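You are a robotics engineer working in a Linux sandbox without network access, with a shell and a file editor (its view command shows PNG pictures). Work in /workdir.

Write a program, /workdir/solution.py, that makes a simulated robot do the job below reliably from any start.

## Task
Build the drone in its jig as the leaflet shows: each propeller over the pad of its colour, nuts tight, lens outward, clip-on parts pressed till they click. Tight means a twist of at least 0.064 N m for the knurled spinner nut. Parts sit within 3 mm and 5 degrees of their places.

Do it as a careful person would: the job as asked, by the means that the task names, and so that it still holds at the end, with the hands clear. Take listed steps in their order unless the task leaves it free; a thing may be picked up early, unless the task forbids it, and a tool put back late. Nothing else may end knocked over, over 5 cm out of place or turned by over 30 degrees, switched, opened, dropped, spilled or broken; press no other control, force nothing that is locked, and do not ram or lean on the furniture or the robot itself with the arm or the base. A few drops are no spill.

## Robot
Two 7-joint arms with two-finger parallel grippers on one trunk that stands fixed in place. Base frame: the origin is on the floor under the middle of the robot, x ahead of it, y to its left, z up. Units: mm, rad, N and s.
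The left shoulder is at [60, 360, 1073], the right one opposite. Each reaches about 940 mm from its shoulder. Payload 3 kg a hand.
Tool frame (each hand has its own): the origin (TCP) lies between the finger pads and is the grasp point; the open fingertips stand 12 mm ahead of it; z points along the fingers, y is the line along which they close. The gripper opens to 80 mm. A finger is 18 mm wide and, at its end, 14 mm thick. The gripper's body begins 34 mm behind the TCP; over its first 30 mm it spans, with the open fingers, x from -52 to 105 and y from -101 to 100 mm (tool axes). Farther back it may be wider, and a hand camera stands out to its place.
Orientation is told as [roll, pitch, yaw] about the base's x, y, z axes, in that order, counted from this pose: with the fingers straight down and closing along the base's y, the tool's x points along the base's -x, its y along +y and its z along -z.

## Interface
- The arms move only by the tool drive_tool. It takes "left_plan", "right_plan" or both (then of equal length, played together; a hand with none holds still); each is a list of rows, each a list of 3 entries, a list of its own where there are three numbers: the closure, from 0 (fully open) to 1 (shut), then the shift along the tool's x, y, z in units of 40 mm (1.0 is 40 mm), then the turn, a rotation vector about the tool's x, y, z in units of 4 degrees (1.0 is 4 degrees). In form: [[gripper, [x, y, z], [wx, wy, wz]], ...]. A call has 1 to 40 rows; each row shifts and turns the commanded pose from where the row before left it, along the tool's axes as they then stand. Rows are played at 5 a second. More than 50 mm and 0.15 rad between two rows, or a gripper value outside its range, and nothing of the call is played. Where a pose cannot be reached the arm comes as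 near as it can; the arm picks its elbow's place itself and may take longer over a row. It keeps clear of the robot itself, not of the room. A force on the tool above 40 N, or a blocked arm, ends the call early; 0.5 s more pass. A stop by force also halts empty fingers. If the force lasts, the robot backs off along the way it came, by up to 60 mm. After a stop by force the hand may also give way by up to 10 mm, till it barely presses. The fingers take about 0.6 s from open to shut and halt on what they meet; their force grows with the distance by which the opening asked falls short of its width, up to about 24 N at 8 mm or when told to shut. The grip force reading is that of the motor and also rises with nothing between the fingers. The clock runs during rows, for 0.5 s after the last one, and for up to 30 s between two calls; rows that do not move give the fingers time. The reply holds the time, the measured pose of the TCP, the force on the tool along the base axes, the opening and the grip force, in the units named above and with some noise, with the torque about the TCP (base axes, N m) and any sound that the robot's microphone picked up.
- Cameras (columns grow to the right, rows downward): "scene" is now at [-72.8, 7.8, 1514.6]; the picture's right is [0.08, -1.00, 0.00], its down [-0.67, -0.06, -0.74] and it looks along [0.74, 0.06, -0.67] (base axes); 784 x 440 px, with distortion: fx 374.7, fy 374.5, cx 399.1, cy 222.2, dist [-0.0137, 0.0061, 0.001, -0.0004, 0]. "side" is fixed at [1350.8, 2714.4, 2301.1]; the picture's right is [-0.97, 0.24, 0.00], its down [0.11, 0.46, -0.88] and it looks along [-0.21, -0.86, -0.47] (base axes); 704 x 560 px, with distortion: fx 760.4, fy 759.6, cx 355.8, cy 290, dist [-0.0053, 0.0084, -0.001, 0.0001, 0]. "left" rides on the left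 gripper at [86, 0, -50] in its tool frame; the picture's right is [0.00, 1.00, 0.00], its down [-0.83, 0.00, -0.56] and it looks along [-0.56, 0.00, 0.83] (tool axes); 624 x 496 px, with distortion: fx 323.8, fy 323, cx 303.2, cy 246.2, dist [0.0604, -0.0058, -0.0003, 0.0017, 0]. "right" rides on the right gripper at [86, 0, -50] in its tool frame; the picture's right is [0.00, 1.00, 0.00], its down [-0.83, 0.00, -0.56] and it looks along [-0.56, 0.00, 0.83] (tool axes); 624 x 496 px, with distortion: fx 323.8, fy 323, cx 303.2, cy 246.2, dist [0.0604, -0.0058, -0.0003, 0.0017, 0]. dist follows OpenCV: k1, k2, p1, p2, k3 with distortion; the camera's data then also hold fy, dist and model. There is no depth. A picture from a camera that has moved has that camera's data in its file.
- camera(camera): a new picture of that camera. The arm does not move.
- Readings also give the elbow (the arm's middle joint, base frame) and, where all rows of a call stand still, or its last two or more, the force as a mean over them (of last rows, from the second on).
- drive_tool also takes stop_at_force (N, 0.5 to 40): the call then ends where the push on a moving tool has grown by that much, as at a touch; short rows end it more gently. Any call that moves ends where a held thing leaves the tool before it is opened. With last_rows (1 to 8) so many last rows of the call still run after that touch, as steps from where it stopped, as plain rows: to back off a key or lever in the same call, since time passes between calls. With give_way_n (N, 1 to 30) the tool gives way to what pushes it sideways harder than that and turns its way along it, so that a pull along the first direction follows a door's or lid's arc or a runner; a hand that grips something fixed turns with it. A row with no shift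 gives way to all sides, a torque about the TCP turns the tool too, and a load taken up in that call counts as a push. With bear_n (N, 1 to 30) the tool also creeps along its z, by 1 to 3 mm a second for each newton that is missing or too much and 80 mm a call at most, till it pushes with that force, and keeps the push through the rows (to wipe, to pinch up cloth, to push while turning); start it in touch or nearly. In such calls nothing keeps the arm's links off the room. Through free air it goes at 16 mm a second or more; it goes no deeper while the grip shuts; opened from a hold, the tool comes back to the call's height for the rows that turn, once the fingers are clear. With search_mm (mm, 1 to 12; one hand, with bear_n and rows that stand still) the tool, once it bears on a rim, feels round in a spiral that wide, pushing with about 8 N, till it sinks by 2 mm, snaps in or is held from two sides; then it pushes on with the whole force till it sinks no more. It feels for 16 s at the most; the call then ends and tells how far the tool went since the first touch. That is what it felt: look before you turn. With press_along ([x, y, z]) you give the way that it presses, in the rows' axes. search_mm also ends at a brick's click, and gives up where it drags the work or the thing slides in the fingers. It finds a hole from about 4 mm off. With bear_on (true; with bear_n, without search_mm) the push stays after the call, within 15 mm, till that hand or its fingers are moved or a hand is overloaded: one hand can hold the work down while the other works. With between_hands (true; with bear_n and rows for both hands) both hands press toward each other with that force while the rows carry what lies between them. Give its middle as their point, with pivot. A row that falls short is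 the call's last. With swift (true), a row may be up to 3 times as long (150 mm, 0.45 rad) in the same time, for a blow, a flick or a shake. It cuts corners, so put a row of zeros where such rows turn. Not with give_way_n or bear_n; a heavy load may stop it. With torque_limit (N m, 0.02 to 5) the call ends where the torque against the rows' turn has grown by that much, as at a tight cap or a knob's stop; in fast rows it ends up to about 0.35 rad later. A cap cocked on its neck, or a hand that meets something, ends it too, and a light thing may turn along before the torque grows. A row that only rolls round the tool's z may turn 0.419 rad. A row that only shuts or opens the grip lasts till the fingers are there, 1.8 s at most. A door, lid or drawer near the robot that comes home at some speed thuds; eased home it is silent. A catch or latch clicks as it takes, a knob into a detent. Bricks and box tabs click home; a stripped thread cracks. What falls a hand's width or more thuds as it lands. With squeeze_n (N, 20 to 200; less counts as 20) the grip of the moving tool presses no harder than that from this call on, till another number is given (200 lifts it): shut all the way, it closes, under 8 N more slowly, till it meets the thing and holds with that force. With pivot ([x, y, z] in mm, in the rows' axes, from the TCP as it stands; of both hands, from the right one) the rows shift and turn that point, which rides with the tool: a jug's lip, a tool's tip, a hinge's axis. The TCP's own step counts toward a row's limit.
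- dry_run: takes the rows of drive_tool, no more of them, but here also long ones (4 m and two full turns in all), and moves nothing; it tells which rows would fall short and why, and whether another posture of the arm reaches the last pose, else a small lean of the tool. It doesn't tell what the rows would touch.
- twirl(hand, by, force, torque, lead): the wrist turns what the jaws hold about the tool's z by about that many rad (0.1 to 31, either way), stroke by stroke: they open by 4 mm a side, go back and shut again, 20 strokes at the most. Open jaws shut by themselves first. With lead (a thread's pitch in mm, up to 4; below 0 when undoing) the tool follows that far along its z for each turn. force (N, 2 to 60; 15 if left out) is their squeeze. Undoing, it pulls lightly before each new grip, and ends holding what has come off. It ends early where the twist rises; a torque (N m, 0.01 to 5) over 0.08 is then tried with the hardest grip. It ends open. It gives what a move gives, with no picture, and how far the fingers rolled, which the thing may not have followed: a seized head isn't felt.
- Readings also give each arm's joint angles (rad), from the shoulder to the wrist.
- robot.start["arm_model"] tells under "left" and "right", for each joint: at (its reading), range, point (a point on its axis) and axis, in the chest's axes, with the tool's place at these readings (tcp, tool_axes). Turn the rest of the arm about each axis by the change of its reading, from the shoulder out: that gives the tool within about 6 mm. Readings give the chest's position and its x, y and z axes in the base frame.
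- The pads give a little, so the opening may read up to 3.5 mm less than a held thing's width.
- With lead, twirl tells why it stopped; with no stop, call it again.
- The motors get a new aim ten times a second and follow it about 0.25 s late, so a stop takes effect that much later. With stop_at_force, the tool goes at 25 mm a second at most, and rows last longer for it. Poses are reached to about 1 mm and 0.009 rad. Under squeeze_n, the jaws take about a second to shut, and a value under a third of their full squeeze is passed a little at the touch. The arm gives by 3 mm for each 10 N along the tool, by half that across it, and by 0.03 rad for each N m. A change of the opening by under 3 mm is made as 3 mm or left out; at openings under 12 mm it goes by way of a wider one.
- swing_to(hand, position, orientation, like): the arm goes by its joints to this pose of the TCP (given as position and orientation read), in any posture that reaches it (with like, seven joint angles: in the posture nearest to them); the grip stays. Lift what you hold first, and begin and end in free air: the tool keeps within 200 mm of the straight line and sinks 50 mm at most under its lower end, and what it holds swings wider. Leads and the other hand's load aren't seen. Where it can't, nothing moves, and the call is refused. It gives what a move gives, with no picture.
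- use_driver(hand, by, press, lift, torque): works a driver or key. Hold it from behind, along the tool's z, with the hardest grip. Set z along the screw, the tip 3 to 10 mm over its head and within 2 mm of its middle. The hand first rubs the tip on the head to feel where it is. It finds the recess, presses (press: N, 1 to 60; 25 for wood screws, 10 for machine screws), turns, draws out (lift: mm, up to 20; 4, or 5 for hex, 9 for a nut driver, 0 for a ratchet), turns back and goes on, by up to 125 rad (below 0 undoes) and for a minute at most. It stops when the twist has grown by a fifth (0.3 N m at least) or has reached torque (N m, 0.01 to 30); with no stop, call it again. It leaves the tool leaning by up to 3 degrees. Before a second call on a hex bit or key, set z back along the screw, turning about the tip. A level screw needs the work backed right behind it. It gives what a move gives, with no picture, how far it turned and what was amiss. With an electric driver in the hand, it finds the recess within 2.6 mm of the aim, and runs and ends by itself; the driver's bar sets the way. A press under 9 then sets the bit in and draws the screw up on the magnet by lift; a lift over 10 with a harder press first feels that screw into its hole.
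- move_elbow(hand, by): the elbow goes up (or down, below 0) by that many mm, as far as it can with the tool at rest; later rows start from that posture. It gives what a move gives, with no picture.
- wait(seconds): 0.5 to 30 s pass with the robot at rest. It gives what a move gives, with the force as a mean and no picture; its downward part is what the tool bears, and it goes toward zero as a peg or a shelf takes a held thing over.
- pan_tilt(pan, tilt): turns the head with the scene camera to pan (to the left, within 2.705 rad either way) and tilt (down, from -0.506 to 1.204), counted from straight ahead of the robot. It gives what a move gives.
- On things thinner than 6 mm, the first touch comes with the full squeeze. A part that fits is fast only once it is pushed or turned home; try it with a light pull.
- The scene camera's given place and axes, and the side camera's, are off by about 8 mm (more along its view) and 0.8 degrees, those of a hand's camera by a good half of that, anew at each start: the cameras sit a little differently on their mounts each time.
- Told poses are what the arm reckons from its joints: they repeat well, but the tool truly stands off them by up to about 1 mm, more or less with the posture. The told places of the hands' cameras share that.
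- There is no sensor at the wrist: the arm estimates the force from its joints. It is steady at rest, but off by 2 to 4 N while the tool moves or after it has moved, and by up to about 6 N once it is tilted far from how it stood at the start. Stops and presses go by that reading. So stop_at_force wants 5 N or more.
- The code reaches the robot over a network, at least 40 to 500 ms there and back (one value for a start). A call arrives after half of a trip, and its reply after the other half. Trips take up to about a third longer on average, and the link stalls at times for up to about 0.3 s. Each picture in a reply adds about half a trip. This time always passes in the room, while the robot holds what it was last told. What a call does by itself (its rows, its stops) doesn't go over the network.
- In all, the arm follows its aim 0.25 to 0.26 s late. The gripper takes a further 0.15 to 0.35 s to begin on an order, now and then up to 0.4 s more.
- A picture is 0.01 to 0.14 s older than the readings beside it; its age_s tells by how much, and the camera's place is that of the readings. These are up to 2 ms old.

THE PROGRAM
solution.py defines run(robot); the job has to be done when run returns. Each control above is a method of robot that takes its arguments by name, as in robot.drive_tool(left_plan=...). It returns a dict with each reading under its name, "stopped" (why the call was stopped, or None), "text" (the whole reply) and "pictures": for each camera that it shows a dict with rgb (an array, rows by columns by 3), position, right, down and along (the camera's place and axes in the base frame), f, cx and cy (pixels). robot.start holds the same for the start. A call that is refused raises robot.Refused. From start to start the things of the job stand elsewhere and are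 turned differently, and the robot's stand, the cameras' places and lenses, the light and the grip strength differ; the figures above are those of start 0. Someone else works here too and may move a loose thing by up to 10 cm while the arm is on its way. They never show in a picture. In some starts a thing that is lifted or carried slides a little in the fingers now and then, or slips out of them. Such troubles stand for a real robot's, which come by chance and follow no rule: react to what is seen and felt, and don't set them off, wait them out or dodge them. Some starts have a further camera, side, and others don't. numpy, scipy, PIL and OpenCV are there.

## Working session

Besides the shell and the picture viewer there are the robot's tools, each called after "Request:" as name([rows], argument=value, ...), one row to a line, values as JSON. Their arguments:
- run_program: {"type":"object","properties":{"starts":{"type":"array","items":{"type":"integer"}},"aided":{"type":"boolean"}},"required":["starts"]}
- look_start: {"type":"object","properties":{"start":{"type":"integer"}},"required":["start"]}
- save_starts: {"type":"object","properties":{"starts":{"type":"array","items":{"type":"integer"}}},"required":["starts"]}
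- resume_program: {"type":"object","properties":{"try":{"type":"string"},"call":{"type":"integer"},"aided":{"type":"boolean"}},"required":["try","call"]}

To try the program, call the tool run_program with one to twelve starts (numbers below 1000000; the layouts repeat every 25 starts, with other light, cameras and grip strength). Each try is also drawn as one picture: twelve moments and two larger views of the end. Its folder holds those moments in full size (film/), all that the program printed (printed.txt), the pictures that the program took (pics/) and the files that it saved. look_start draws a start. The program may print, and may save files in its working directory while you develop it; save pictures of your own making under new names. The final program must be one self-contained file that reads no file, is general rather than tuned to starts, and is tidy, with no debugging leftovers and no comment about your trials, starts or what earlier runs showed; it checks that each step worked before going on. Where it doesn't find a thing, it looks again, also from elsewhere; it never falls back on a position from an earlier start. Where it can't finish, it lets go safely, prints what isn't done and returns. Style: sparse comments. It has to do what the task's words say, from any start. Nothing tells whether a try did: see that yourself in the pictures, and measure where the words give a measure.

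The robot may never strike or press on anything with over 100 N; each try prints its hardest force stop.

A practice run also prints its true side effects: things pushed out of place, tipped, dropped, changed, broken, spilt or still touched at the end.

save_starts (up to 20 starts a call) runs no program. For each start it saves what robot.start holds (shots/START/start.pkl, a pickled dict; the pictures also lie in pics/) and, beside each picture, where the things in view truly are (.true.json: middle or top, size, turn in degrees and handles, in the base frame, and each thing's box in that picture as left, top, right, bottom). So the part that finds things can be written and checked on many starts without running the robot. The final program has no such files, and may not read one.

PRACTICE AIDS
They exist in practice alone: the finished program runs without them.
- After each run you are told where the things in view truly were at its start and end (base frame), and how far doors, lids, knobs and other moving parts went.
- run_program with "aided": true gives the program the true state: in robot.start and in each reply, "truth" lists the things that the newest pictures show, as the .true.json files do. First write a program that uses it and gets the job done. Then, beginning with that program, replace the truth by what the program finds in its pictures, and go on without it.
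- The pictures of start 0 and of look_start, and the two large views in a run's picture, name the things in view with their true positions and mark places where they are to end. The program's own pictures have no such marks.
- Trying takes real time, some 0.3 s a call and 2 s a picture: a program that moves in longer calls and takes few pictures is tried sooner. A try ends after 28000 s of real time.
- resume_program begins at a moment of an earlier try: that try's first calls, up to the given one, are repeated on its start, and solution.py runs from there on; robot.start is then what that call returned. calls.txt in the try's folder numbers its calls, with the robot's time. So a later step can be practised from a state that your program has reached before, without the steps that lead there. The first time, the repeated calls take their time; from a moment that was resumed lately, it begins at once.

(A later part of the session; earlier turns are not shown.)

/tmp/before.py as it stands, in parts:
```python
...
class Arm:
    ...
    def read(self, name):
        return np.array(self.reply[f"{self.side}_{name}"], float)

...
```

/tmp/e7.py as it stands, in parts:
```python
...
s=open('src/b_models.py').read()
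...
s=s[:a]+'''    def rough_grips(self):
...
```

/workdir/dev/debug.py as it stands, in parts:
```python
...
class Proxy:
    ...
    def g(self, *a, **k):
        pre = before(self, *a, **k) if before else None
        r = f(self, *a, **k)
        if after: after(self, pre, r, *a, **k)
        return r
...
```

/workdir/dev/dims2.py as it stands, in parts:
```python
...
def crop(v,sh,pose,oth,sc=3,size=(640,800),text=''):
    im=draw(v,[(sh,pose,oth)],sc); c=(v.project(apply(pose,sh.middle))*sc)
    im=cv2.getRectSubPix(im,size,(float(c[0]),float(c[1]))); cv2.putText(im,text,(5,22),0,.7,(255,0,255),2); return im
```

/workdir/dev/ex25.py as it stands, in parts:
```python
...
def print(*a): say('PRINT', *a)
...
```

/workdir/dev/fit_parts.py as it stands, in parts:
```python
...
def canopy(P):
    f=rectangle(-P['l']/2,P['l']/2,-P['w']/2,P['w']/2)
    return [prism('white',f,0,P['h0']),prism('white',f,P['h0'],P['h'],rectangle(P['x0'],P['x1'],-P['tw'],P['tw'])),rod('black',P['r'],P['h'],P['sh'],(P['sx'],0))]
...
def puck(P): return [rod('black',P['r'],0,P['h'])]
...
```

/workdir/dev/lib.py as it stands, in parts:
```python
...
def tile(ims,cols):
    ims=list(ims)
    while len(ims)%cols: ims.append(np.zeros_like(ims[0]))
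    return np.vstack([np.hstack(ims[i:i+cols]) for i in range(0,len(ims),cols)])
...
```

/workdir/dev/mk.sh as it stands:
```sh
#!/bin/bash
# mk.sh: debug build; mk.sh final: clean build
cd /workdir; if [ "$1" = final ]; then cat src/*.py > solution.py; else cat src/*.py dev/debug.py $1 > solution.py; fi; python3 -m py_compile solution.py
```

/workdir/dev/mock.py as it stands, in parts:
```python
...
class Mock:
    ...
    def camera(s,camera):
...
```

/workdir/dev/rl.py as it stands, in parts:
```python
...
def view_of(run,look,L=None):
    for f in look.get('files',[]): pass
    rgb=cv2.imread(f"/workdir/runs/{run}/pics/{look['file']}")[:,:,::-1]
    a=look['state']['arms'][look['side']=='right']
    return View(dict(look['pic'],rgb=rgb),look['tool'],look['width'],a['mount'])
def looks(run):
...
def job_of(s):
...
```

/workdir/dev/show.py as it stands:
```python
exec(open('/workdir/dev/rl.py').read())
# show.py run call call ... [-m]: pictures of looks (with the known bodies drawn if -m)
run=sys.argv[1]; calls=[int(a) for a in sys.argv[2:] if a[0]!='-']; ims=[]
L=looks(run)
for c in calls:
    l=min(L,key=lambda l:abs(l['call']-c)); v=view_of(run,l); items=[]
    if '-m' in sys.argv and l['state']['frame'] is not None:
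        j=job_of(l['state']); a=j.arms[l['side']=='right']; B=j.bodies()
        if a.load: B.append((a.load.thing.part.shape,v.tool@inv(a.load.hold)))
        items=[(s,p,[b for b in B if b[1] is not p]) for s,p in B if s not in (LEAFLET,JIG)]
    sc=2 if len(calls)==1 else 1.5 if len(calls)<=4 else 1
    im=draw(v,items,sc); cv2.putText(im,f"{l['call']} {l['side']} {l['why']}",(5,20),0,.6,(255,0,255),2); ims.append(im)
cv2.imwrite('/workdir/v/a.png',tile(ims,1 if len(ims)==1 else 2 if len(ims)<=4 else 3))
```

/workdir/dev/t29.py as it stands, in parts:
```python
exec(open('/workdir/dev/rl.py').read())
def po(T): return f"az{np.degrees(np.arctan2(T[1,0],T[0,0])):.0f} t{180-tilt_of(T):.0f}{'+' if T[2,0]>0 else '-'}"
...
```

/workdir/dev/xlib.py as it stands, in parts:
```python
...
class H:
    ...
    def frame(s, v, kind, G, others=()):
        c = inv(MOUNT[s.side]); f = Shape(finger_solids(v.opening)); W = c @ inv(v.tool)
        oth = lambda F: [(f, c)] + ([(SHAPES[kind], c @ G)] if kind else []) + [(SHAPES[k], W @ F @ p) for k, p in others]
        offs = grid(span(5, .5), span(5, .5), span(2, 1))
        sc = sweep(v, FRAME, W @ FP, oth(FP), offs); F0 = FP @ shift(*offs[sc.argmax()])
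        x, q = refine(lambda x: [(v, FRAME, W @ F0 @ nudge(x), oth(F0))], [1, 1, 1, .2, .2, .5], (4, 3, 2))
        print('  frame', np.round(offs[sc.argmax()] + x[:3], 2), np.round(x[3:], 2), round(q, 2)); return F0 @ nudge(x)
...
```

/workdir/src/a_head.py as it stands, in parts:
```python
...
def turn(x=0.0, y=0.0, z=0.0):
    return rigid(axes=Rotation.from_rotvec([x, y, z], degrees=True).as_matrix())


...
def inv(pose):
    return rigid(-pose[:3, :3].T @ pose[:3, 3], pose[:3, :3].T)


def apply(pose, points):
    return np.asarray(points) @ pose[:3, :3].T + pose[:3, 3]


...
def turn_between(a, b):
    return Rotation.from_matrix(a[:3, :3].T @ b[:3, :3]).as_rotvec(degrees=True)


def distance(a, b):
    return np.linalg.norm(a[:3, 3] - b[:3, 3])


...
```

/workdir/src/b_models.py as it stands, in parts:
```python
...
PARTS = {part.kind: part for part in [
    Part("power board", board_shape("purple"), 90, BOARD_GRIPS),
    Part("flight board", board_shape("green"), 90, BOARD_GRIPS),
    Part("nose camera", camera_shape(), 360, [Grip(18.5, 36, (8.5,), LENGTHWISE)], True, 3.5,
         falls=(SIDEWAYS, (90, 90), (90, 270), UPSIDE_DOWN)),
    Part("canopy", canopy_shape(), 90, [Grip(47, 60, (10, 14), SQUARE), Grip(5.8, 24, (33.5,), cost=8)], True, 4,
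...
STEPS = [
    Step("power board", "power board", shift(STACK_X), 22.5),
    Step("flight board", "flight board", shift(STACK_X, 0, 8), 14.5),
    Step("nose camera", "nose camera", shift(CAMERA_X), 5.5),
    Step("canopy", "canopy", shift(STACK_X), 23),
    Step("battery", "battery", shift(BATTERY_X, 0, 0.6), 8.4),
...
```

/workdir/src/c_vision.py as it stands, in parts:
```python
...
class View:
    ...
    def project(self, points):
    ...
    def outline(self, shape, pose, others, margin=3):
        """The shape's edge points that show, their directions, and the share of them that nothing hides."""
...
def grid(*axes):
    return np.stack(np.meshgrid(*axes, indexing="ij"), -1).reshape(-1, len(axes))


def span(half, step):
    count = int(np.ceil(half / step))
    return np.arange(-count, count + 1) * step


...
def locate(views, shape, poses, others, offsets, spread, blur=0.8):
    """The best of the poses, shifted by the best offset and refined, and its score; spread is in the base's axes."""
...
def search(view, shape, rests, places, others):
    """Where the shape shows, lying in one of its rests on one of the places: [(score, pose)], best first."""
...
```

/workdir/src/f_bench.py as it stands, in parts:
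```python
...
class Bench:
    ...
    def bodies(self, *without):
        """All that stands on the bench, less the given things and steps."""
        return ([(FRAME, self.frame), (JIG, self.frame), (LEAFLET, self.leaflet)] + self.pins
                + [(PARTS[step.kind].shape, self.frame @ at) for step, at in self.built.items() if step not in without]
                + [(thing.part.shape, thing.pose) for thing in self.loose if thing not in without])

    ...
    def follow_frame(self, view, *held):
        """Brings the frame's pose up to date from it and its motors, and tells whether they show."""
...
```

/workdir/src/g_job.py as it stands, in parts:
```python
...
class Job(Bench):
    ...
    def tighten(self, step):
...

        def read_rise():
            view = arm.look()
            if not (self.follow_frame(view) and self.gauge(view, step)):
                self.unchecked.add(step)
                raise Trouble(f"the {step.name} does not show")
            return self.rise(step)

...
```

```bash
cd /workdir && cat dev/rl.py | head -30; OMP_NUM_THREADS=1 python3 dev/show.py 029_start108 92 107 132 745 -m
```

```text
exec(open('/workdir/dev/lib.py').read())
import os
class FakeArm: pass
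def runlog(run):
    L=pickle.load(open(f'/workdir/runs/{run}/log.pkl','rb'))
    fs=sorted((f for f in os.listdir(f'/workdir/runs/{run}/pics') if f.endswith('.png') and not f.startswith('000_')),key=lambda f:int(f.split('_')[0]))
    # keep camera-call pictures only
    L['files']=fs
    return L
def view_of(run,look,L=None):
    for f in look.get('files',[]): pass
    rgb=cv2.imread(f"/workdir/runs/{run}/pics/{look['file']}")[:,:,::-1]
    a=look['state']['arms'][look['side']=='right']
    return View(dict(look['pic'],rgb=rgb),look['tool'],look['width'],a['mount'])
def looks(run):
    L=runlog(run); fs=L['files']
    pos={}
    for f in fs:
        j=json.load(open(f'/workdir/runs/{run}/pics/{f[:-4]}.json')); pos[f]=np.array(j['position'])
    k=0
    for l in L['looks']:
        while not (l['side'] in fs[k] and np.abs(pos[fs[k]]-np.array(l['pic']['position'])).max()<.11): k+=1
        l['file']=fs[k]; k+=1
    return L['looks']
class R0:
    start={f'{s}_{k}':v for s in('left','right') for k,v in dict(position=[0,0,0],orientation=[0,0,0],grip_width=80).items()}
def decode(c): return PARTS[c] if isinstance(c, str) else FALLEN[c[0]][c[1]] if len(c) == 2 else PARTS[c[0]].fallen(*c[1:])
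def job_of(s):
    job=Job(R0); named={st.name:st for st in STEPS}
    job.frame,job.leaflet,job.pins=s['frame'],s['leaflet'],[(PINS[p[0]], p[1]) if isinstance(p, tuple) else (PINS[0], p) for p in s['pins']]
```

View /workdir/v/a.png

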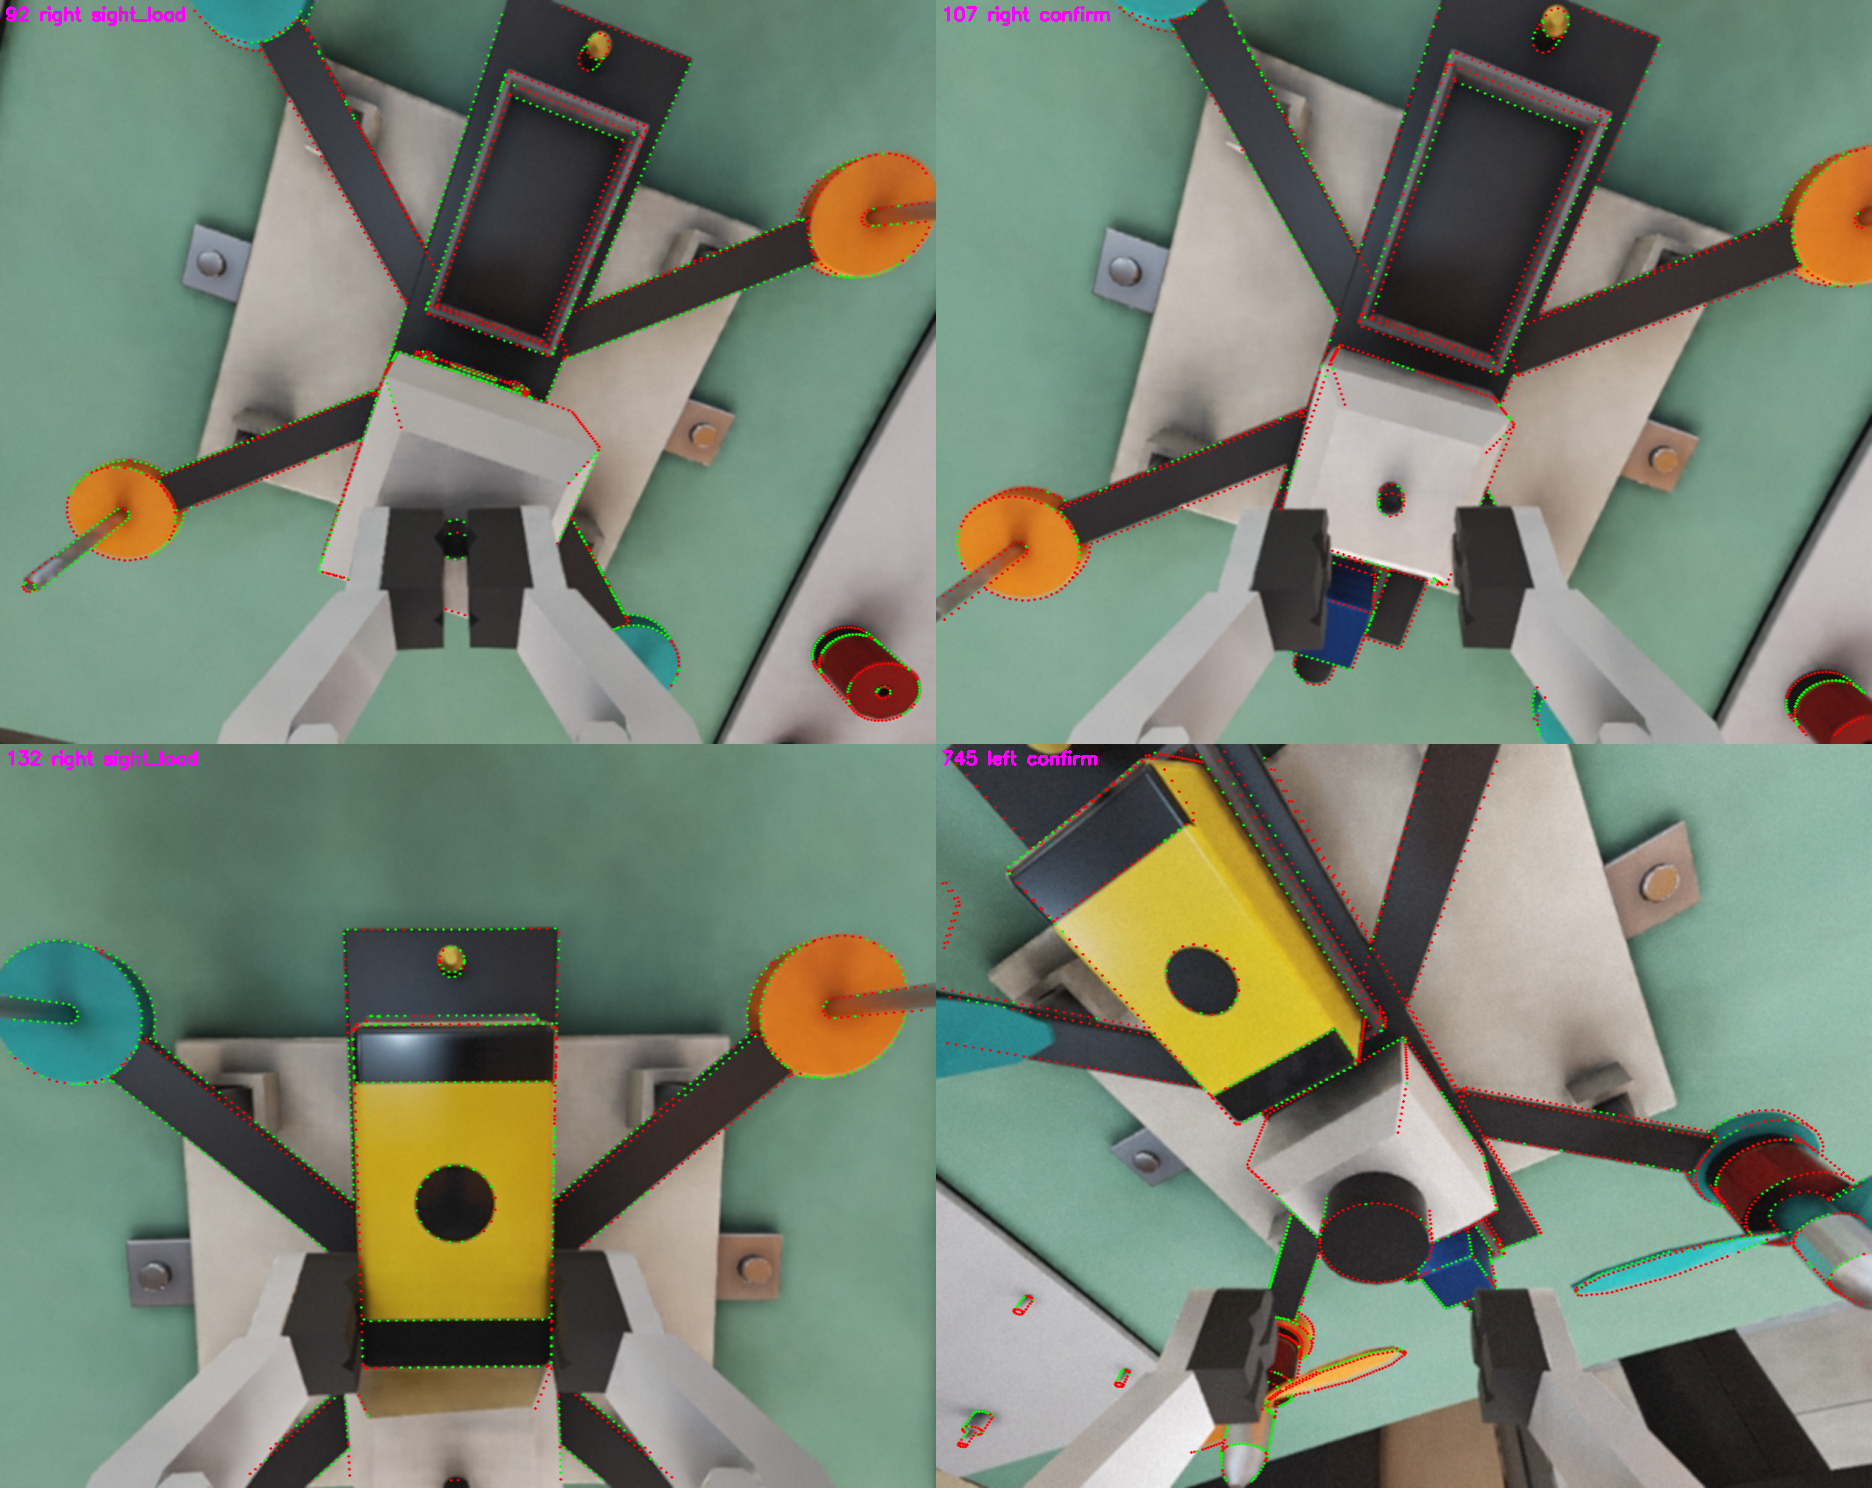

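```bash
cd /workdir && for s in runs/02[1-9]_start*; do [ -f $s/log.txt ] || continue; python3 - $s <<'E'
import sys,re
t=open(sys.argv[1]+'/log.txt').read()
m=re.search(r'== install canopy(.*?)== install battery',t,re.S)
if m:
    b=m.group(1); tk=re.findall(r'take canopy (\w+) cost \S+ w(\S+) .*-> (az\S+ t\d+)',b); g=re.findall(r'gauge canopy (.*)',b); lo=re.findall(r'lower (\w+) off (\[.*?\]) F (\[.*?\])',b)
    if tk and tk[-1][1]=='5.8': print(sys.argv[1][5:],tk[-1][2],re.sub(r' +',' ',' '.join(lo[-1])) if lo else '', '|',re.sub(r' +',' ',g[-1]) if g else '', 'puckfails',len(re.findall('lower False',t[t.find('== install puck'):])))
E
done
```

```text
021_start17 az20 t27 True [ 0.42 -0.17 1. ] [-0.4 -0.8 1.9] | [-0.2 -0.07 0.52 0. 0. 0.79] 0.54 puckfails 0
021_start20 az40 t21 True [ 0.13 -0.1 1.84] [ 0.1 -1. 3.5] | [-0.08 -0.06 0.89 0. 0. -0.42] 0.44 puckfails 0
021_start23 az10 t27 True [-0.45 0.53 1.26] [0.8 1.9 2.5] | [-0.2 -0.01 0.56 0. 0. 0.07] 0.49 puckfails 0
021_start25 az20 t32 True [-0.55 0.06 1.46] [-0.9 0.1 0.2] | [-0.15 -0.03 0.66 0. 0. 0.25] 0.52 puckfails 0
022_start27 az20 t21 True [0.51 0.42 1.47] [-0.5 -2. 1.8] | [-0.41 -0.3 0.03 0. 0. 0.44] 0.57 puckfails 0
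022_start28 az30 t27 True [ 0.34 -0.02 1.4 ] [-0.4 0.5 2.3] | [-0.28 -0.1 0.46 0. 0. -0.56] 0.64 puckfails 0
022_start33 az20 t21 True [ 0.69 -0.4 1.89] [0.9 0.4 2.7] | [-0.1 0.07 0.94 0. 0. 0.53] 0.62 puckfails 1
022_start36 az-0 t41 True [-0.26 0.19 1.3 ] [-0.2 -2.7 3.7] | [-0.08 -0.02 1.1 0. 0. -0.15] 0.65 puckfails 0
022_start37 az20 t21 True [-0.02 -0.06 1.08] [-2.5 -0.9 1.7] | [-0.17 -0.05 0.59 0. 0. 0.33] 0.53 puckfails 0
023_start42 az30 t15 True [ 0.4 -0.21 1.34] [-1.1 -0.4 2.9] | [-0.17 -0.07 0.8 0. 0. -0.24] 0.5 puckfails 0
024_start50 az20 t32  |  puckfails 0
024_start53 az30 t27 True [ 0.4 -0.26 1.98] [-0.2 0.9 1.8] | [-0.2 -0.06 0.7 0. 0. -0.31] 0.48 puckfails 0
024_start65 az10 t15 True [0.22 0.41 1.07] [ 0.4 -1.2 2.4] | [-0.17 -0.08 0.51 0. 0. -0.25] 0.52 puckfails 0
024_start67 az20 t27 True [-0.1 0.23 1.04] [-0.7 -1.4 3.2] | [-0.21 -0.04 0.51 0. 0. 0.74] 0.58 puckfails 0
024_start70 az40 t21  |  puckfails 0
024_start73 az10 t27  |  puckfails 0
026_start67 az20 t27 True [0.45 0.37 1.24] [-2.4 -2.9 3.1] | [-0.22 -0.03 0.58 0. 0. 0.42] 0.57 puckfails 0
026_start70 az30 t21 True [-0.08 -0.71 1. ] [ 1.7 -0.4 3.3] | [-0.17 -0.1 0.64 0. 0. 0.13] 0.58 puckfails 0
026_start73 az10 t27 True [0.4 0.32 1.34] [0. 3. 0.6] | [-0.34 -0.07 0.35 0. 0. 0.23] 0.57 puckfails 0
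026_start78 az30 t27 True [ 0.41 -0.06 1.4 ] [-1.6 1. 2.1] | [-0.37 -0.12 0.16 0. 0. 0.33] 0.57 puckfails 0
029_start100 az20 t32 True [ 0.14 -0.05 1.17] [0.8 1.2 2.6] | [-0.15 -0.05 0.67 0. 0. 0.22] 0.61 puckfails 0
029_start102 az30 t21 True [0.3 0.58 1.87] [-0.6 0.3 3.8] | [-0.05 0.03 1.33 0. 0. 0.2 ] 0.53 puckfails 0
029_start103 az30 t27 True [0.6 0.37 1.44] [-0.7 0. 4.7] | [-0.24 -0.08 0.52 0. 0. 0.1 ] 0.41 puckfails 0
029_start108 az20 t21 True [ 0.12 -0.23 2.24] [-2.3 -1. 5.9] | [0.44 0.4 1.45 0. 0. 1.74] 0.39 puckfails 9
029_start111 az-0 t41 True [0.04 0.21 1.19] [-0.2 0.6 6.2] | [ 0.01 -0.01 0.93 0. 0. 0.29] 0.7 puckfails 0
```

```bash
cd /workdir && cat > dev/t33.py <<'E'
exec(open('/workdir/dev/rl.py').read())
run=sys.argv[1]; L=looks(run); step=STEPS[3]
for l in L:
    if 'canopy' not in l['state']['built'] or 'puck' in l['state']['built'] or l['why'] not in ('confirm','look_at','read_rise'): continue
    j=job_of(l['state']); v=view_of(run,l)
    if not j.follow_frame(v): continue
    seat=j.frame@step.seat; sh=PARTS['canopy'].shape
    if v.outline(sh,seat,j.bodies(step),10)[2]<0.75 or distance(v.camera,seat)>200: continue
    pose,score=locate([v],sh,[seat@turn(z=a) for a in span(8,1)],j.bodies(step),grid(span(2,.5),span(2,.5),span(1,.5)),[2,2,1,2,2,5],0.8)
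    print(l['call'],l['side'],l['why'],np.r_[(inv(seat)@pose)[:3,3],turn_between(seat,pose)].round(1),round(score,2))
E
OMP_NUM_THREADS=1 python3 dev/t33.py 029_start108 | head -16; echo; OMP_NUM_THREADS=1 python3 dev/t33.py 029_start103 | head -8
```

```text
107 right confirm [-0.3 -0.   0.6 -0.2  0.3  3.4] 0.54
148 left look_at [-1.3  0.   0.   0.   0.6  3.5] 0.52
419 left look_at [-0.2 -0.3 -0.   0.3  0.2  3.6] 0.58

108 right confirm [-0.2 -0.   0.4 -0.1  0.1  0. ] 0.42
415 left look_at [-0.2 -0.2  0.  -0.   0.4  0.2] 0.7
```

```bash
cd /workdir && sed -n 90,107p runs/029_start108/calls.txt | cut -c1-260; cat > solution.py <<'E'
def run(robot):
    r = robot.camera(camera="right")
    for t in r["truth"]:
        if any(k in str(t) for k in ("canopy", "drone frame", "board")):
            print({k: v for k, v in t.items() if "box" not in k})
E
```

```text
90 148.1 s drive_tool
91 151.3 s drive_tool
92 151.4 s camera
93 152.5 s drive_tool
94 153.5 s drive_tool
95 154.5 s drive_tool
96 155.4 s drive_tool
97 156.4 s drive_tool
98 157.2 s drive_tool
99 157.9 s drive_tool
100 158.7 s drive_tool
101 159.5 s drive_tool
102 160.3 s drive_tool
103 161.2 s drive_tool
104 162.8 s drive_tool
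105 164.0 s drive_tool
106 165.2 s drive_tool
107 165.2 s camera
```

Request:
resume_program(try="029_start108", call=97, aided=true)

```text
start 108: the program ran to its end; ended at 157 s after 1 calls; force stops 0; side effects: wdr canopy is still touched; picture: runs/030_start108/film.png
truly, at the start (base frame, mm): motor middle [634.0, -143.0, 757.0], turned -87.0 degrees; propeller middle [678.0, 381.0, 760.0], turned -96.0 degrees; motor middle [638.0, -208.0, 757.0], turned -87.0 degrees; propeller middle [747.0, 374.0, 760.0], turned -96.0 degrees; motor middle [699.0, -140.0, 757.0], turned -87.0 degrees; propeller middle [817.0, 366.0, 760.0], turned -96.0 degrees; motor middle [702.0, -205.0, 757.0], turned -87.0 degrees; propeller middle [886.0, 358.0, 760.0], turned -96.0 degrees; power board middle [774.0, -135.0, 752.0], turned -87.0 degrees; flight board middle [778.0, -210.0, 752.0], turned -87.0 degrees; knurled spinner nut middle [667.0, 280.0, 758.0], turned -96.0 degrees; knurled spinner nut middle [736.0, 272.0, 758.0], turned -96.0 degrees; knurled spinner nut middle [806.0, 265.0, 758.0], turned -96.0 degrees; knurled spinner nut middle [875.0, 257.0, 758.0], turned -96.0 degrees; nose camera middle [642.0, -278.0, 758.0], turned -87.0 degrees; canopy middle [859.0, -134.0, 767.0], turned -87.0 degrees
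truly, at the end (base frame, mm): motor middle [634.0, -143.0, 757.0], turned -87.0 degrees; propeller middle [678.0, 381.0, 760.0], turned -96.0 degrees; motor middle [638.0, -208.0, 757.0], turned -87.0 degrees; propeller middle [747.0, 374.0, 760.0], turned -96.0 degrees; motor middle [699.0, -140.0, 757.0], turned -87.0 degrees; propeller middle [817.0, 366.0, 760.0], turned -96.0 degrees; motor middle [702.0, -205.0, 757.0], turned -87.0 degrees; propeller middle [886.0, 358.0, 760.0], turned -96.0 degrees; power board middle [754.0, 62.0, 786.0], turned -89.0 degrees; flight board middle [753.0, 62.0, 794.0], turned -89.0 degrees; knurled spinner nut middle [667.0, 280.0, 758.0], turned -96.0 degrees; knurled spinner nut middle [736.0, 272.0, 758.0], turned -96.0 degrees; knurled spinner nut middle [806.0, 265.0, 758.0], turned -96.0 degrees; knurled spinner nut middle [875.0, 257.0, 758.0], turned -96.0 degrees; nose camera middle [699.0, 62.0, 793.0], turned -90.0 degrees; canopy middle [754.0, 62.0, 803.0], turned -86.0 degrees
{'name': 'power board', 'centre': [754.0, 62.0, 786.0], 'size': [39.0, 39.0, 8.0], 'yaw': -89.0, 'tilt': 0, 'foot_top_z': [782.0, 790.0]}
{'name': 'flight board', 'centre': [753.0, 62.0, 794.0], 'size': [39.0, 39.0, 8.0], 'yaw': -89.0, 'tilt': 0, 'foot_top_z': [790.0, 798.0]}
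{'name': 'canopy', 'centre': [754.0, 62.0, 803.0], 'size': [47.0, 47.0, 39.0], 'yaw': -86.0, 'tilt': 0, 'foot_top_z': [783.0, 822.0]}
```

```bash
cd /workdir && dev/mk.sh final && cat > dev/t34.py <<'E'
exec(open('/workdir/dev/rl.py').read())
ims=[]
for run,calls in [('029_start108',[107,148,696,698,745]),('029_start103',[108,415,9999])]:
    L=looks(run); step=STEPS[3]
    for c in calls:
        l=min(L,key=lambda l:abs(l['call']-c)) if c<9999 else [l for l in L if l['why']=='confirm'][-1]
        j=job_of(l['state']); v=view_of(run,l); j.follow_frame(v)
        seat=j.frame@step.seat; top=apply(seat,(0,0,37.5)); px=v.project(top[None])[0]
        S=8; x0,y0=(px-30).astype(int); crop=np.clip(v.rgb[max(y0,0):y0+60,max(x0,0):x0+60]/255,0,1)**0.6*255
        im=cv2.resize(crop[:,:,::-1].astype(np.uint8),(60*S,60*S),interpolation=cv2.INTER_CUBIC)
        a=np.linspace(0,2*np.pi,30)
        rings=[(2.9,37.5),(2.9,33)] if 'puck' not in l['state']['built'] else [(12.9,44.8),(12.9,33)]
        for r,z in rings:
            for p in v.project(apply(seat,np.c_[r*np.cos(a),r*np.sin(a),z+0*a])): cv2.circle(im,tuple(((p-[x0,y0]+.5)*S).astype(int).tolist()),2,(0,0,255),-1)
        for d,col in (((5,0,0),(0,255,0)),((0,5,0),(255,0,0))):
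            p=v.project(np.array([top,top+d])); cv2.line(im,*[tuple(((q-[x0,y0]+.5)*S).astype(int).tolist()) for q in p],col,1)
        cv2.putText(im,f"{run[-3:]} {l['call']} {l['side']}",(5,20),0,.6,(255,0,255),2); ims.append(im)
cv2.imwrite('/workdir/v/a.png',tile(ims,4))
E
OMP_NUM_THREADS=1 python3 dev/t34.py
```

```text
(no output)
```

View /workdir/v/a.png

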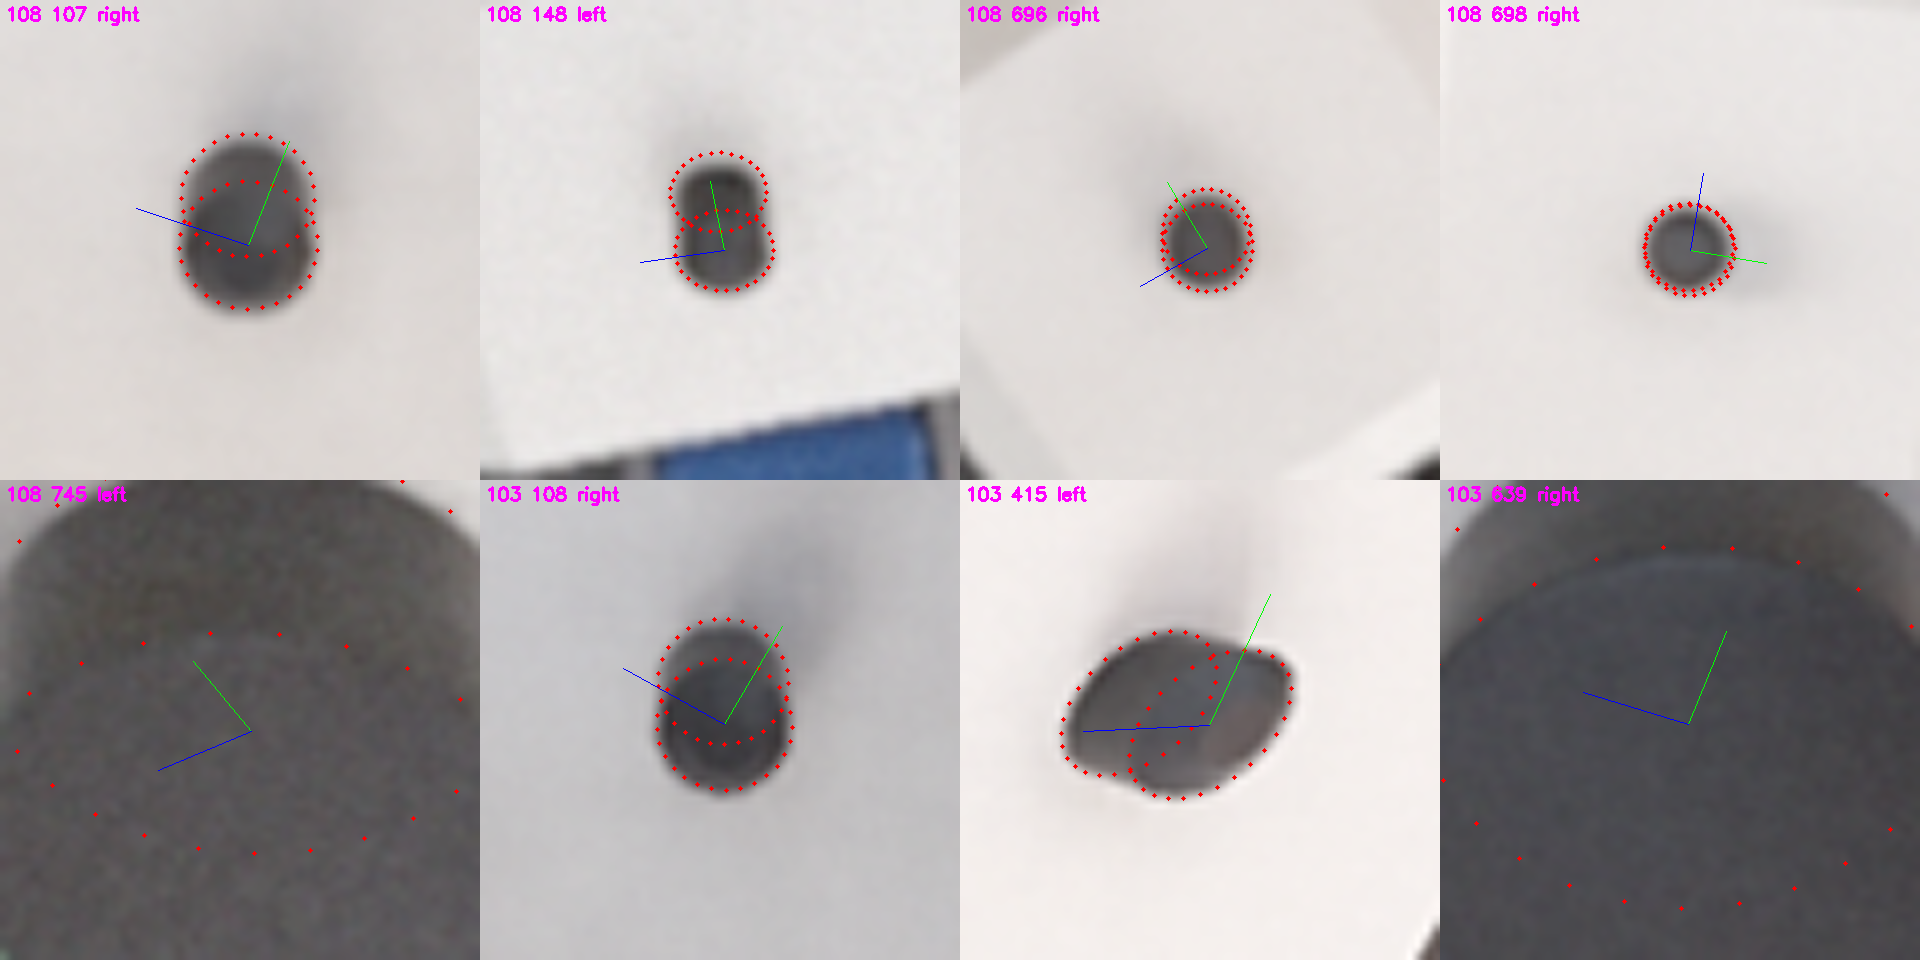

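```bash
cd /workdir && for s in runs/022_start* runs/029_start*; do python3 - $s <<'E'
import sys,re
t=open(sys.argv[1]+'/log.txt').read()
m=re.search(r'== install puck(.*?)(== align|$)',t,re.S)
if m:
    b=m.group(1); sq=lambda s:re.sub(r' +',' ',s)
    tk=re.findall(r'take puck (\w+) .*-> (az\S+ t\d+)',b); g=re.findall(r'gauge puck \[(.*?)\] (\S+)',b); lo=re.findall(r'lower (\w+) off \[(.*?)\] F \[(.*?)\]',b); si=re.findall(r'sight \[(.*?)\]',b); pr=re.findall(r'press (.*)',b)
    f=lambda s,n=3:' '.join(f'{float(x):5.1f}' for x in s.split()[:n])
    print(sys.argv[1][5:].ljust(13),tk[0][0][0],tk[0][1].ljust(10),'sight',f(si[0]),'| low',lo[0][0][0],f(lo[0][1]),'F',f(lo[0][2]),'| gauge',f(g[-1][0]),g[-1][1],'|',pr[0].split()[1],pr[0].split()[-1])
E
done
```

```text
022_start26   r az20 t15   sight   1.5   0.3  16.4 | low F   1.3  -0.0   5.0 F  -3.4  -0.3   0.3 | gauge  -0.0  -0.0   0.3 0.62 | 833.6/4 832.3/1
022_start27   r az20 t15   sight  -0.5   1.2  16.5 | low T  -0.2   0.2   1.4 F   0.6  -1.0   3.2 | gauge   0.0  -0.1   0.4 0.57 | 833.6/6 832.3/2
022_start28   r az20 t15   sight   0.4  -0.2  17.2 | low T  -0.0  -0.1   1.2 F   0.8   1.2   4.4 | gauge  -0.1   0.0   0.3 0.57 | 832.3/7 831.0/2
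022_start29   r az20 t15   sight   0.3  -0.3  16.0 | low F   0.4  -0.2   4.1 F  -0.9  -1.9   4.6 | gauge  -0.2  -0.1   0.2 0.54 | 831.9/5 830.7/2
022_start30   r az20 t15   sight  -0.6  -0.3  16.0 | low F   0.6  -0.4   4.5 F  -0.8  -0.8  -0.3 | gauge  -0.2  -0.0   0.2 0.5 | 832.1/6 830.7/1
022_start31   r az20 t15   sight  -0.5  -0.2  17.5 | low T   0.0  -0.1   0.9 F   0.6   0.9   2.2 | gauge  -0.1  -0.1   0.2 0.56 | 831.4/6 830.1/0
022_start32   r az20 t15   sight  -0.2   0.2  16.0 | low T  -0.2   0.2   1.0 F  -0.9  -0.2   3.8 | gauge  -0.1  -0.0   0.2 0.47 | 832.0/6 830.7/2
022_start33   r az20 t15   sight   1.5   0.8  16.6 | low F   0.2  -0.4   4.4 F   1.9   0.2   0.7 | gauge  -0.2   0.0   0.1 0.53 | 833.3/6 830.8/2
022_start34   r az20 t15   sight   0.0   0.7  16.1 | low T  -0.1   0.3   1.1 F   1.3  -1.1   3.2 | gauge  -0.1  -0.1   0.4 0.55 | 833.2/6 831.8/2
022_start35   r az20 t15   sight   0.3  -0.1  16.3 | low T   0.3   0.1   1.0 F  -1.0  -0.3   1.8 | gauge  -0.9  -0.3  -0.8 0.42 | 832.1/5 830.4/2
022_start36   r az20 t15   sight  -0.0  -0.4  16.4 | low T   0.5   0.0   0.6 F  -1.8  -0.7   0.9 | gauge   0.0  -0.1   0.1 0.5 | 831.7/5 830.8/1
022_start37   r az20 t15   sight  -0.1   0.0  15.4 | low T   0.1   0.1   1.5 F  -2.5   0.7   2.1 | gauge  -0.0  -0.0   0.3 0.55 | 832.6/4 829.6/0
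029_start100  r az20 t15   sight  -0.2   0.3  16.2 | low T   0.3  -0.3   1.5 F  -0.8   0.2   3.3 | gauge  -0.8  -0.2  -0.7 0.47 | 832.2/6 830.3/3
029_start101  r az20 t15   sight   0.6  -0.3  17.0 | low T   0.4  -0.1   1.5 F  -1.3   0.3   1.7 | gauge  -0.6  -0.1  -0.5 0.55 | 832.3/5 829.6/1
029_start102  r az20 t15   sight   0.4   0.3  16.8 | low T   0.1  -0.3   0.8 F  -1.6  -2.3   1.9 | gauge  -0.0  -0.1  -0.1 0.5 | 832.6/4 830.9/-1
029_start103  r az20 t15   sight  -0.4  -0.7  16.9 | low T   0.2  -0.1   0.9 F  -0.1   1.1   3.9 | gauge  -0.1   0.0   0.2 0.55 | 832.1/7 830.9/2
029_start104  r az20 t15   sight   0.3   0.2  16.9 | low T  -0.3   0.2   1.1 F   0.5   0.6   3.2 | gauge  -0.1  -0.0   0.2 0.52 | 831.9/7 830.6/2
029_start105  r az20 t15   sight   1.4   0.0  17.0 | low F   0.8  -0.2   4.7 F  -4.2   1.8  -0.3 | gauge  -0.9  -0.3  -0.8 0.4 | 831.9/3 830.8/1
029_start106  r az20 t15   sight  -1.4  -0.6  16.8 | low F   0.1   0.4   2.6 F   0.2   1.3   0.1 | gauge  -0.1  -0.1   0.2 0.57 | 832.6/0 830.3/1
029_start107  r az20 t15   sight   0.4  -0.1  16.3 | low T  -0.4   0.0   1.1 F  -1.0  -0.2   2.2 | gauge   0.0  -0.1   0.2 0.59 | 833.1/5 832.0/1
029_start108  r az20 t15   sight  -0.2   0.0  16.5 | low F   0.6   0.5   4.4 F   0.9  -0.4   2.4 | gauge  -1.1   0.7  -0.8 0.37 | 829.7/5 828.6/2
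029_start109  r az20 t15   sight  -1.0  -0.6  15.3 | low T   0.6   0.0   1.3 F  -0.8   0.8   5.4 | gauge   0.0  -0.1   0.4 0.64 | 832.5/8 830.7/3
029_start110  r az20 t15   sight   0.1   0.1  16.5 | low T  -0.1  -0.2   0.9 F   2.1   0.8   2.0 | gauge  -0.1  -0.0   0.1 0.53 | 831.6/4 830.2/0
029_start111  r az20 t15   sight  -1.4  -0.9  17.6 | low T  -0.2  -0.1   0.7 F   0.2   0.5   2.4 | gauge  -0.1   0.0   0.1 0.58 | 832.3/5 831.1/1
```

```bash
cd /workdir && python3 - <<'E'
import re,glob,collections
C=collections.defaultdict(collections.Counter)
for s in sorted(glob.glob('runs/02[2369]_start*')):
    try: t=open(s+'/log.txt').read()
    except: continue
    for m in re.finditer(r'== install ([a-z ]+?) real(.*?)(?=\] == |\Z)',t,re.S):
        name=m.group(1); k=name.split()[-1]
        if 'PRINT' in m.group(2) and 'not go on' not in m.group(2): continue
        b=m.group(2); b=b[b.rfind('set aside')+1:] if 'not go on' not in b else b
        C[k][len(re.findall(r'  lower ',b))]+=1
for k,c in C.items(): print(k,sorted(c.items()))
E
cat dev/ex24.py | head -5; ls runs/029_start108/ | head
```

```text
board [(1, 72)]
camera [(1, 29), (2, 1)]
canopy [(1, 36)]
motor [(1, 128), (2, 11), (4, 1), (8, 1)]
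propeller [(1, 120), (2, 15), (4, 3)]
nut [(1, 132)]
antenna [(1, 29)]
battery [(1, 28)]
puck [(1, 13), (2, 2), (4, 2), (11, 1)]

# coned strokes forced on the near nuts, then twirls on them with the true turn logged
_plan_strokes = plan_strokes
def plan_strokes(arms, relief, seat, grip):
    if seat[0, 3] < JOB[0].frame[0, 3] and seat[1, 3] > JOB[0].frame[1, 3]:
calls.txt
film
film.png
log.pkl
log.txt
pics
printed.txt
solution.py
```

```bash
cd /workdir && python3 - <<'E'
import re,glob,collections,numpy as np
np.set_printoptions(precision=2,suppress=True)
D=collections.defaultdict(list)
for s in sorted(glob.glob('runs/02[1-9]_start*')):
    try: t=open(s+'/log.txt').read()
    except: continue
    for m in re.finditer(r'== install ([a-z ]+?) real(.*?)(?=\] == |\Z)',t,re.S):
        name=m.group(1); k=name.split()[-1]; b=m.group(2)
        if k not in('motor','propeller','puck') or 'PRINT' in b or 'set aside' in b: continue
        az=re.findall(r'-> az(\S+) t(\d+)',b); lo=re.findall(r'lower (\w+) off \[(.*?)\]',b)
        if not az or not lo: continue
        a=np.radians(float(az[-1][0])); 
        if len(lo)>2: print(s[5:],name,az[-1],len(lo),[(l[0][0],*np.array(l[1].split(),float).round(1).tolist()) for l in lo])
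        v=np.array(lo[0][1].split(),float); D[k,len(lo)==1].append([v[0]*np.cos(a)+v[1]*np.sin(a),-v[0]*np.sin(a)+v[1]*np.cos(a),float(az[-1][1])])
for k,v in sorted(D.items()): v=np.array(v); print(k,len(v),'mean along/across/tilt',v.mean(0),'sd',v.std(0))
E
```

```text
021_start14 near left motor ('0', '15') 4 [('F', 0.4, 0.2, 27.7), ('F', 0.5, 0.7, 27.5), ('F', 0.1, 0.2, 35.3), ('T', 0.1, 0.2, 0.4)]
022_start34 near left propeller ('-10', '0') 4 [('F', 0.3, 0.1, 8.2), ('F', 0.1, 0.2, 8.0), ('F', 1.7, 0.2, 15.7), ('T', 0.2, 0.3, 0.3)]
023_start40 puck ('20', '15') 4 [('F', 0.5, 0.8, 4.8), ('F', 0.2, 0.3, 4.7), ('F', -0.5, 0.2, 5.0), ('T', 0.3, -0.2, 1.1)]
024_start67 near left propeller ('130', '0') 4 [('F', 0.1, 0.2, 7.4), ('F', 0.4, -0.0, 8.0), ('F', -0.8, -0.8, 7.2), ('T', -0.2, -0.8, -0.5)]
026_start81 near right motor ('20', '0') 4 [('F', 0.2, 0.5, 27.9), ('F', 1.0, 0.3, 27.7), ('F', 0.6, 0.3, 35.8), ('T', 0.2, 0.2, 0.5)]
026_start81 near left propeller ('40', '32') 4 [('F', 0.1, -0.3, 7.7), ('F', 0.3, -0.5, 7.9), ('F', 0.6, -1.0, 15.9), ('T', 0.6, 0.6, -0.1)]
029_start104 near left propeller ('-0', '0') 4 [('F', -0.0, 0.2, 7.8), ('F', 1.5, 0.9, 15.8), ('F', 1.3, -0.2, 15.5), ('T', 0.5, -0.0, -0.3)]
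029_start105 puck ('20', '15') 4 [('F', 0.8, -0.2, 4.7), ('F', 0.4, -0.1, 4.4), ('F', 0.4, -0.2, 5.6), ('T', 0.1, -0.1, 0.6)]
('motor', False) 15 mean along/across/tilt [ 0.37  0.04 14.07] sd [ 0.23  0.5  10.51]
('motor', True) 187 mean along/across/tilt [ 0.09  0.   13.25] sd [ 0.33  0.33 10.82]
('propeller', False) 25 mean along/across/tilt [ 0.04 -0.2  14.56] sd [ 0.86  0.72 15.31]
('propeller', True) 168 mean along/across/tilt [ 0.03  0.01 16.27] sd [ 0.27  0.32 14.78]
('puck', False) 4 mean along/across/tilt [ 0.61 -0.01 15.  ] sd [0.19 0.37 0.  ]
('puck', True) 14 mean along/across/tilt [ 0.05 -0.07 15.  ] sd [0.26 0.21 0.  ]
```

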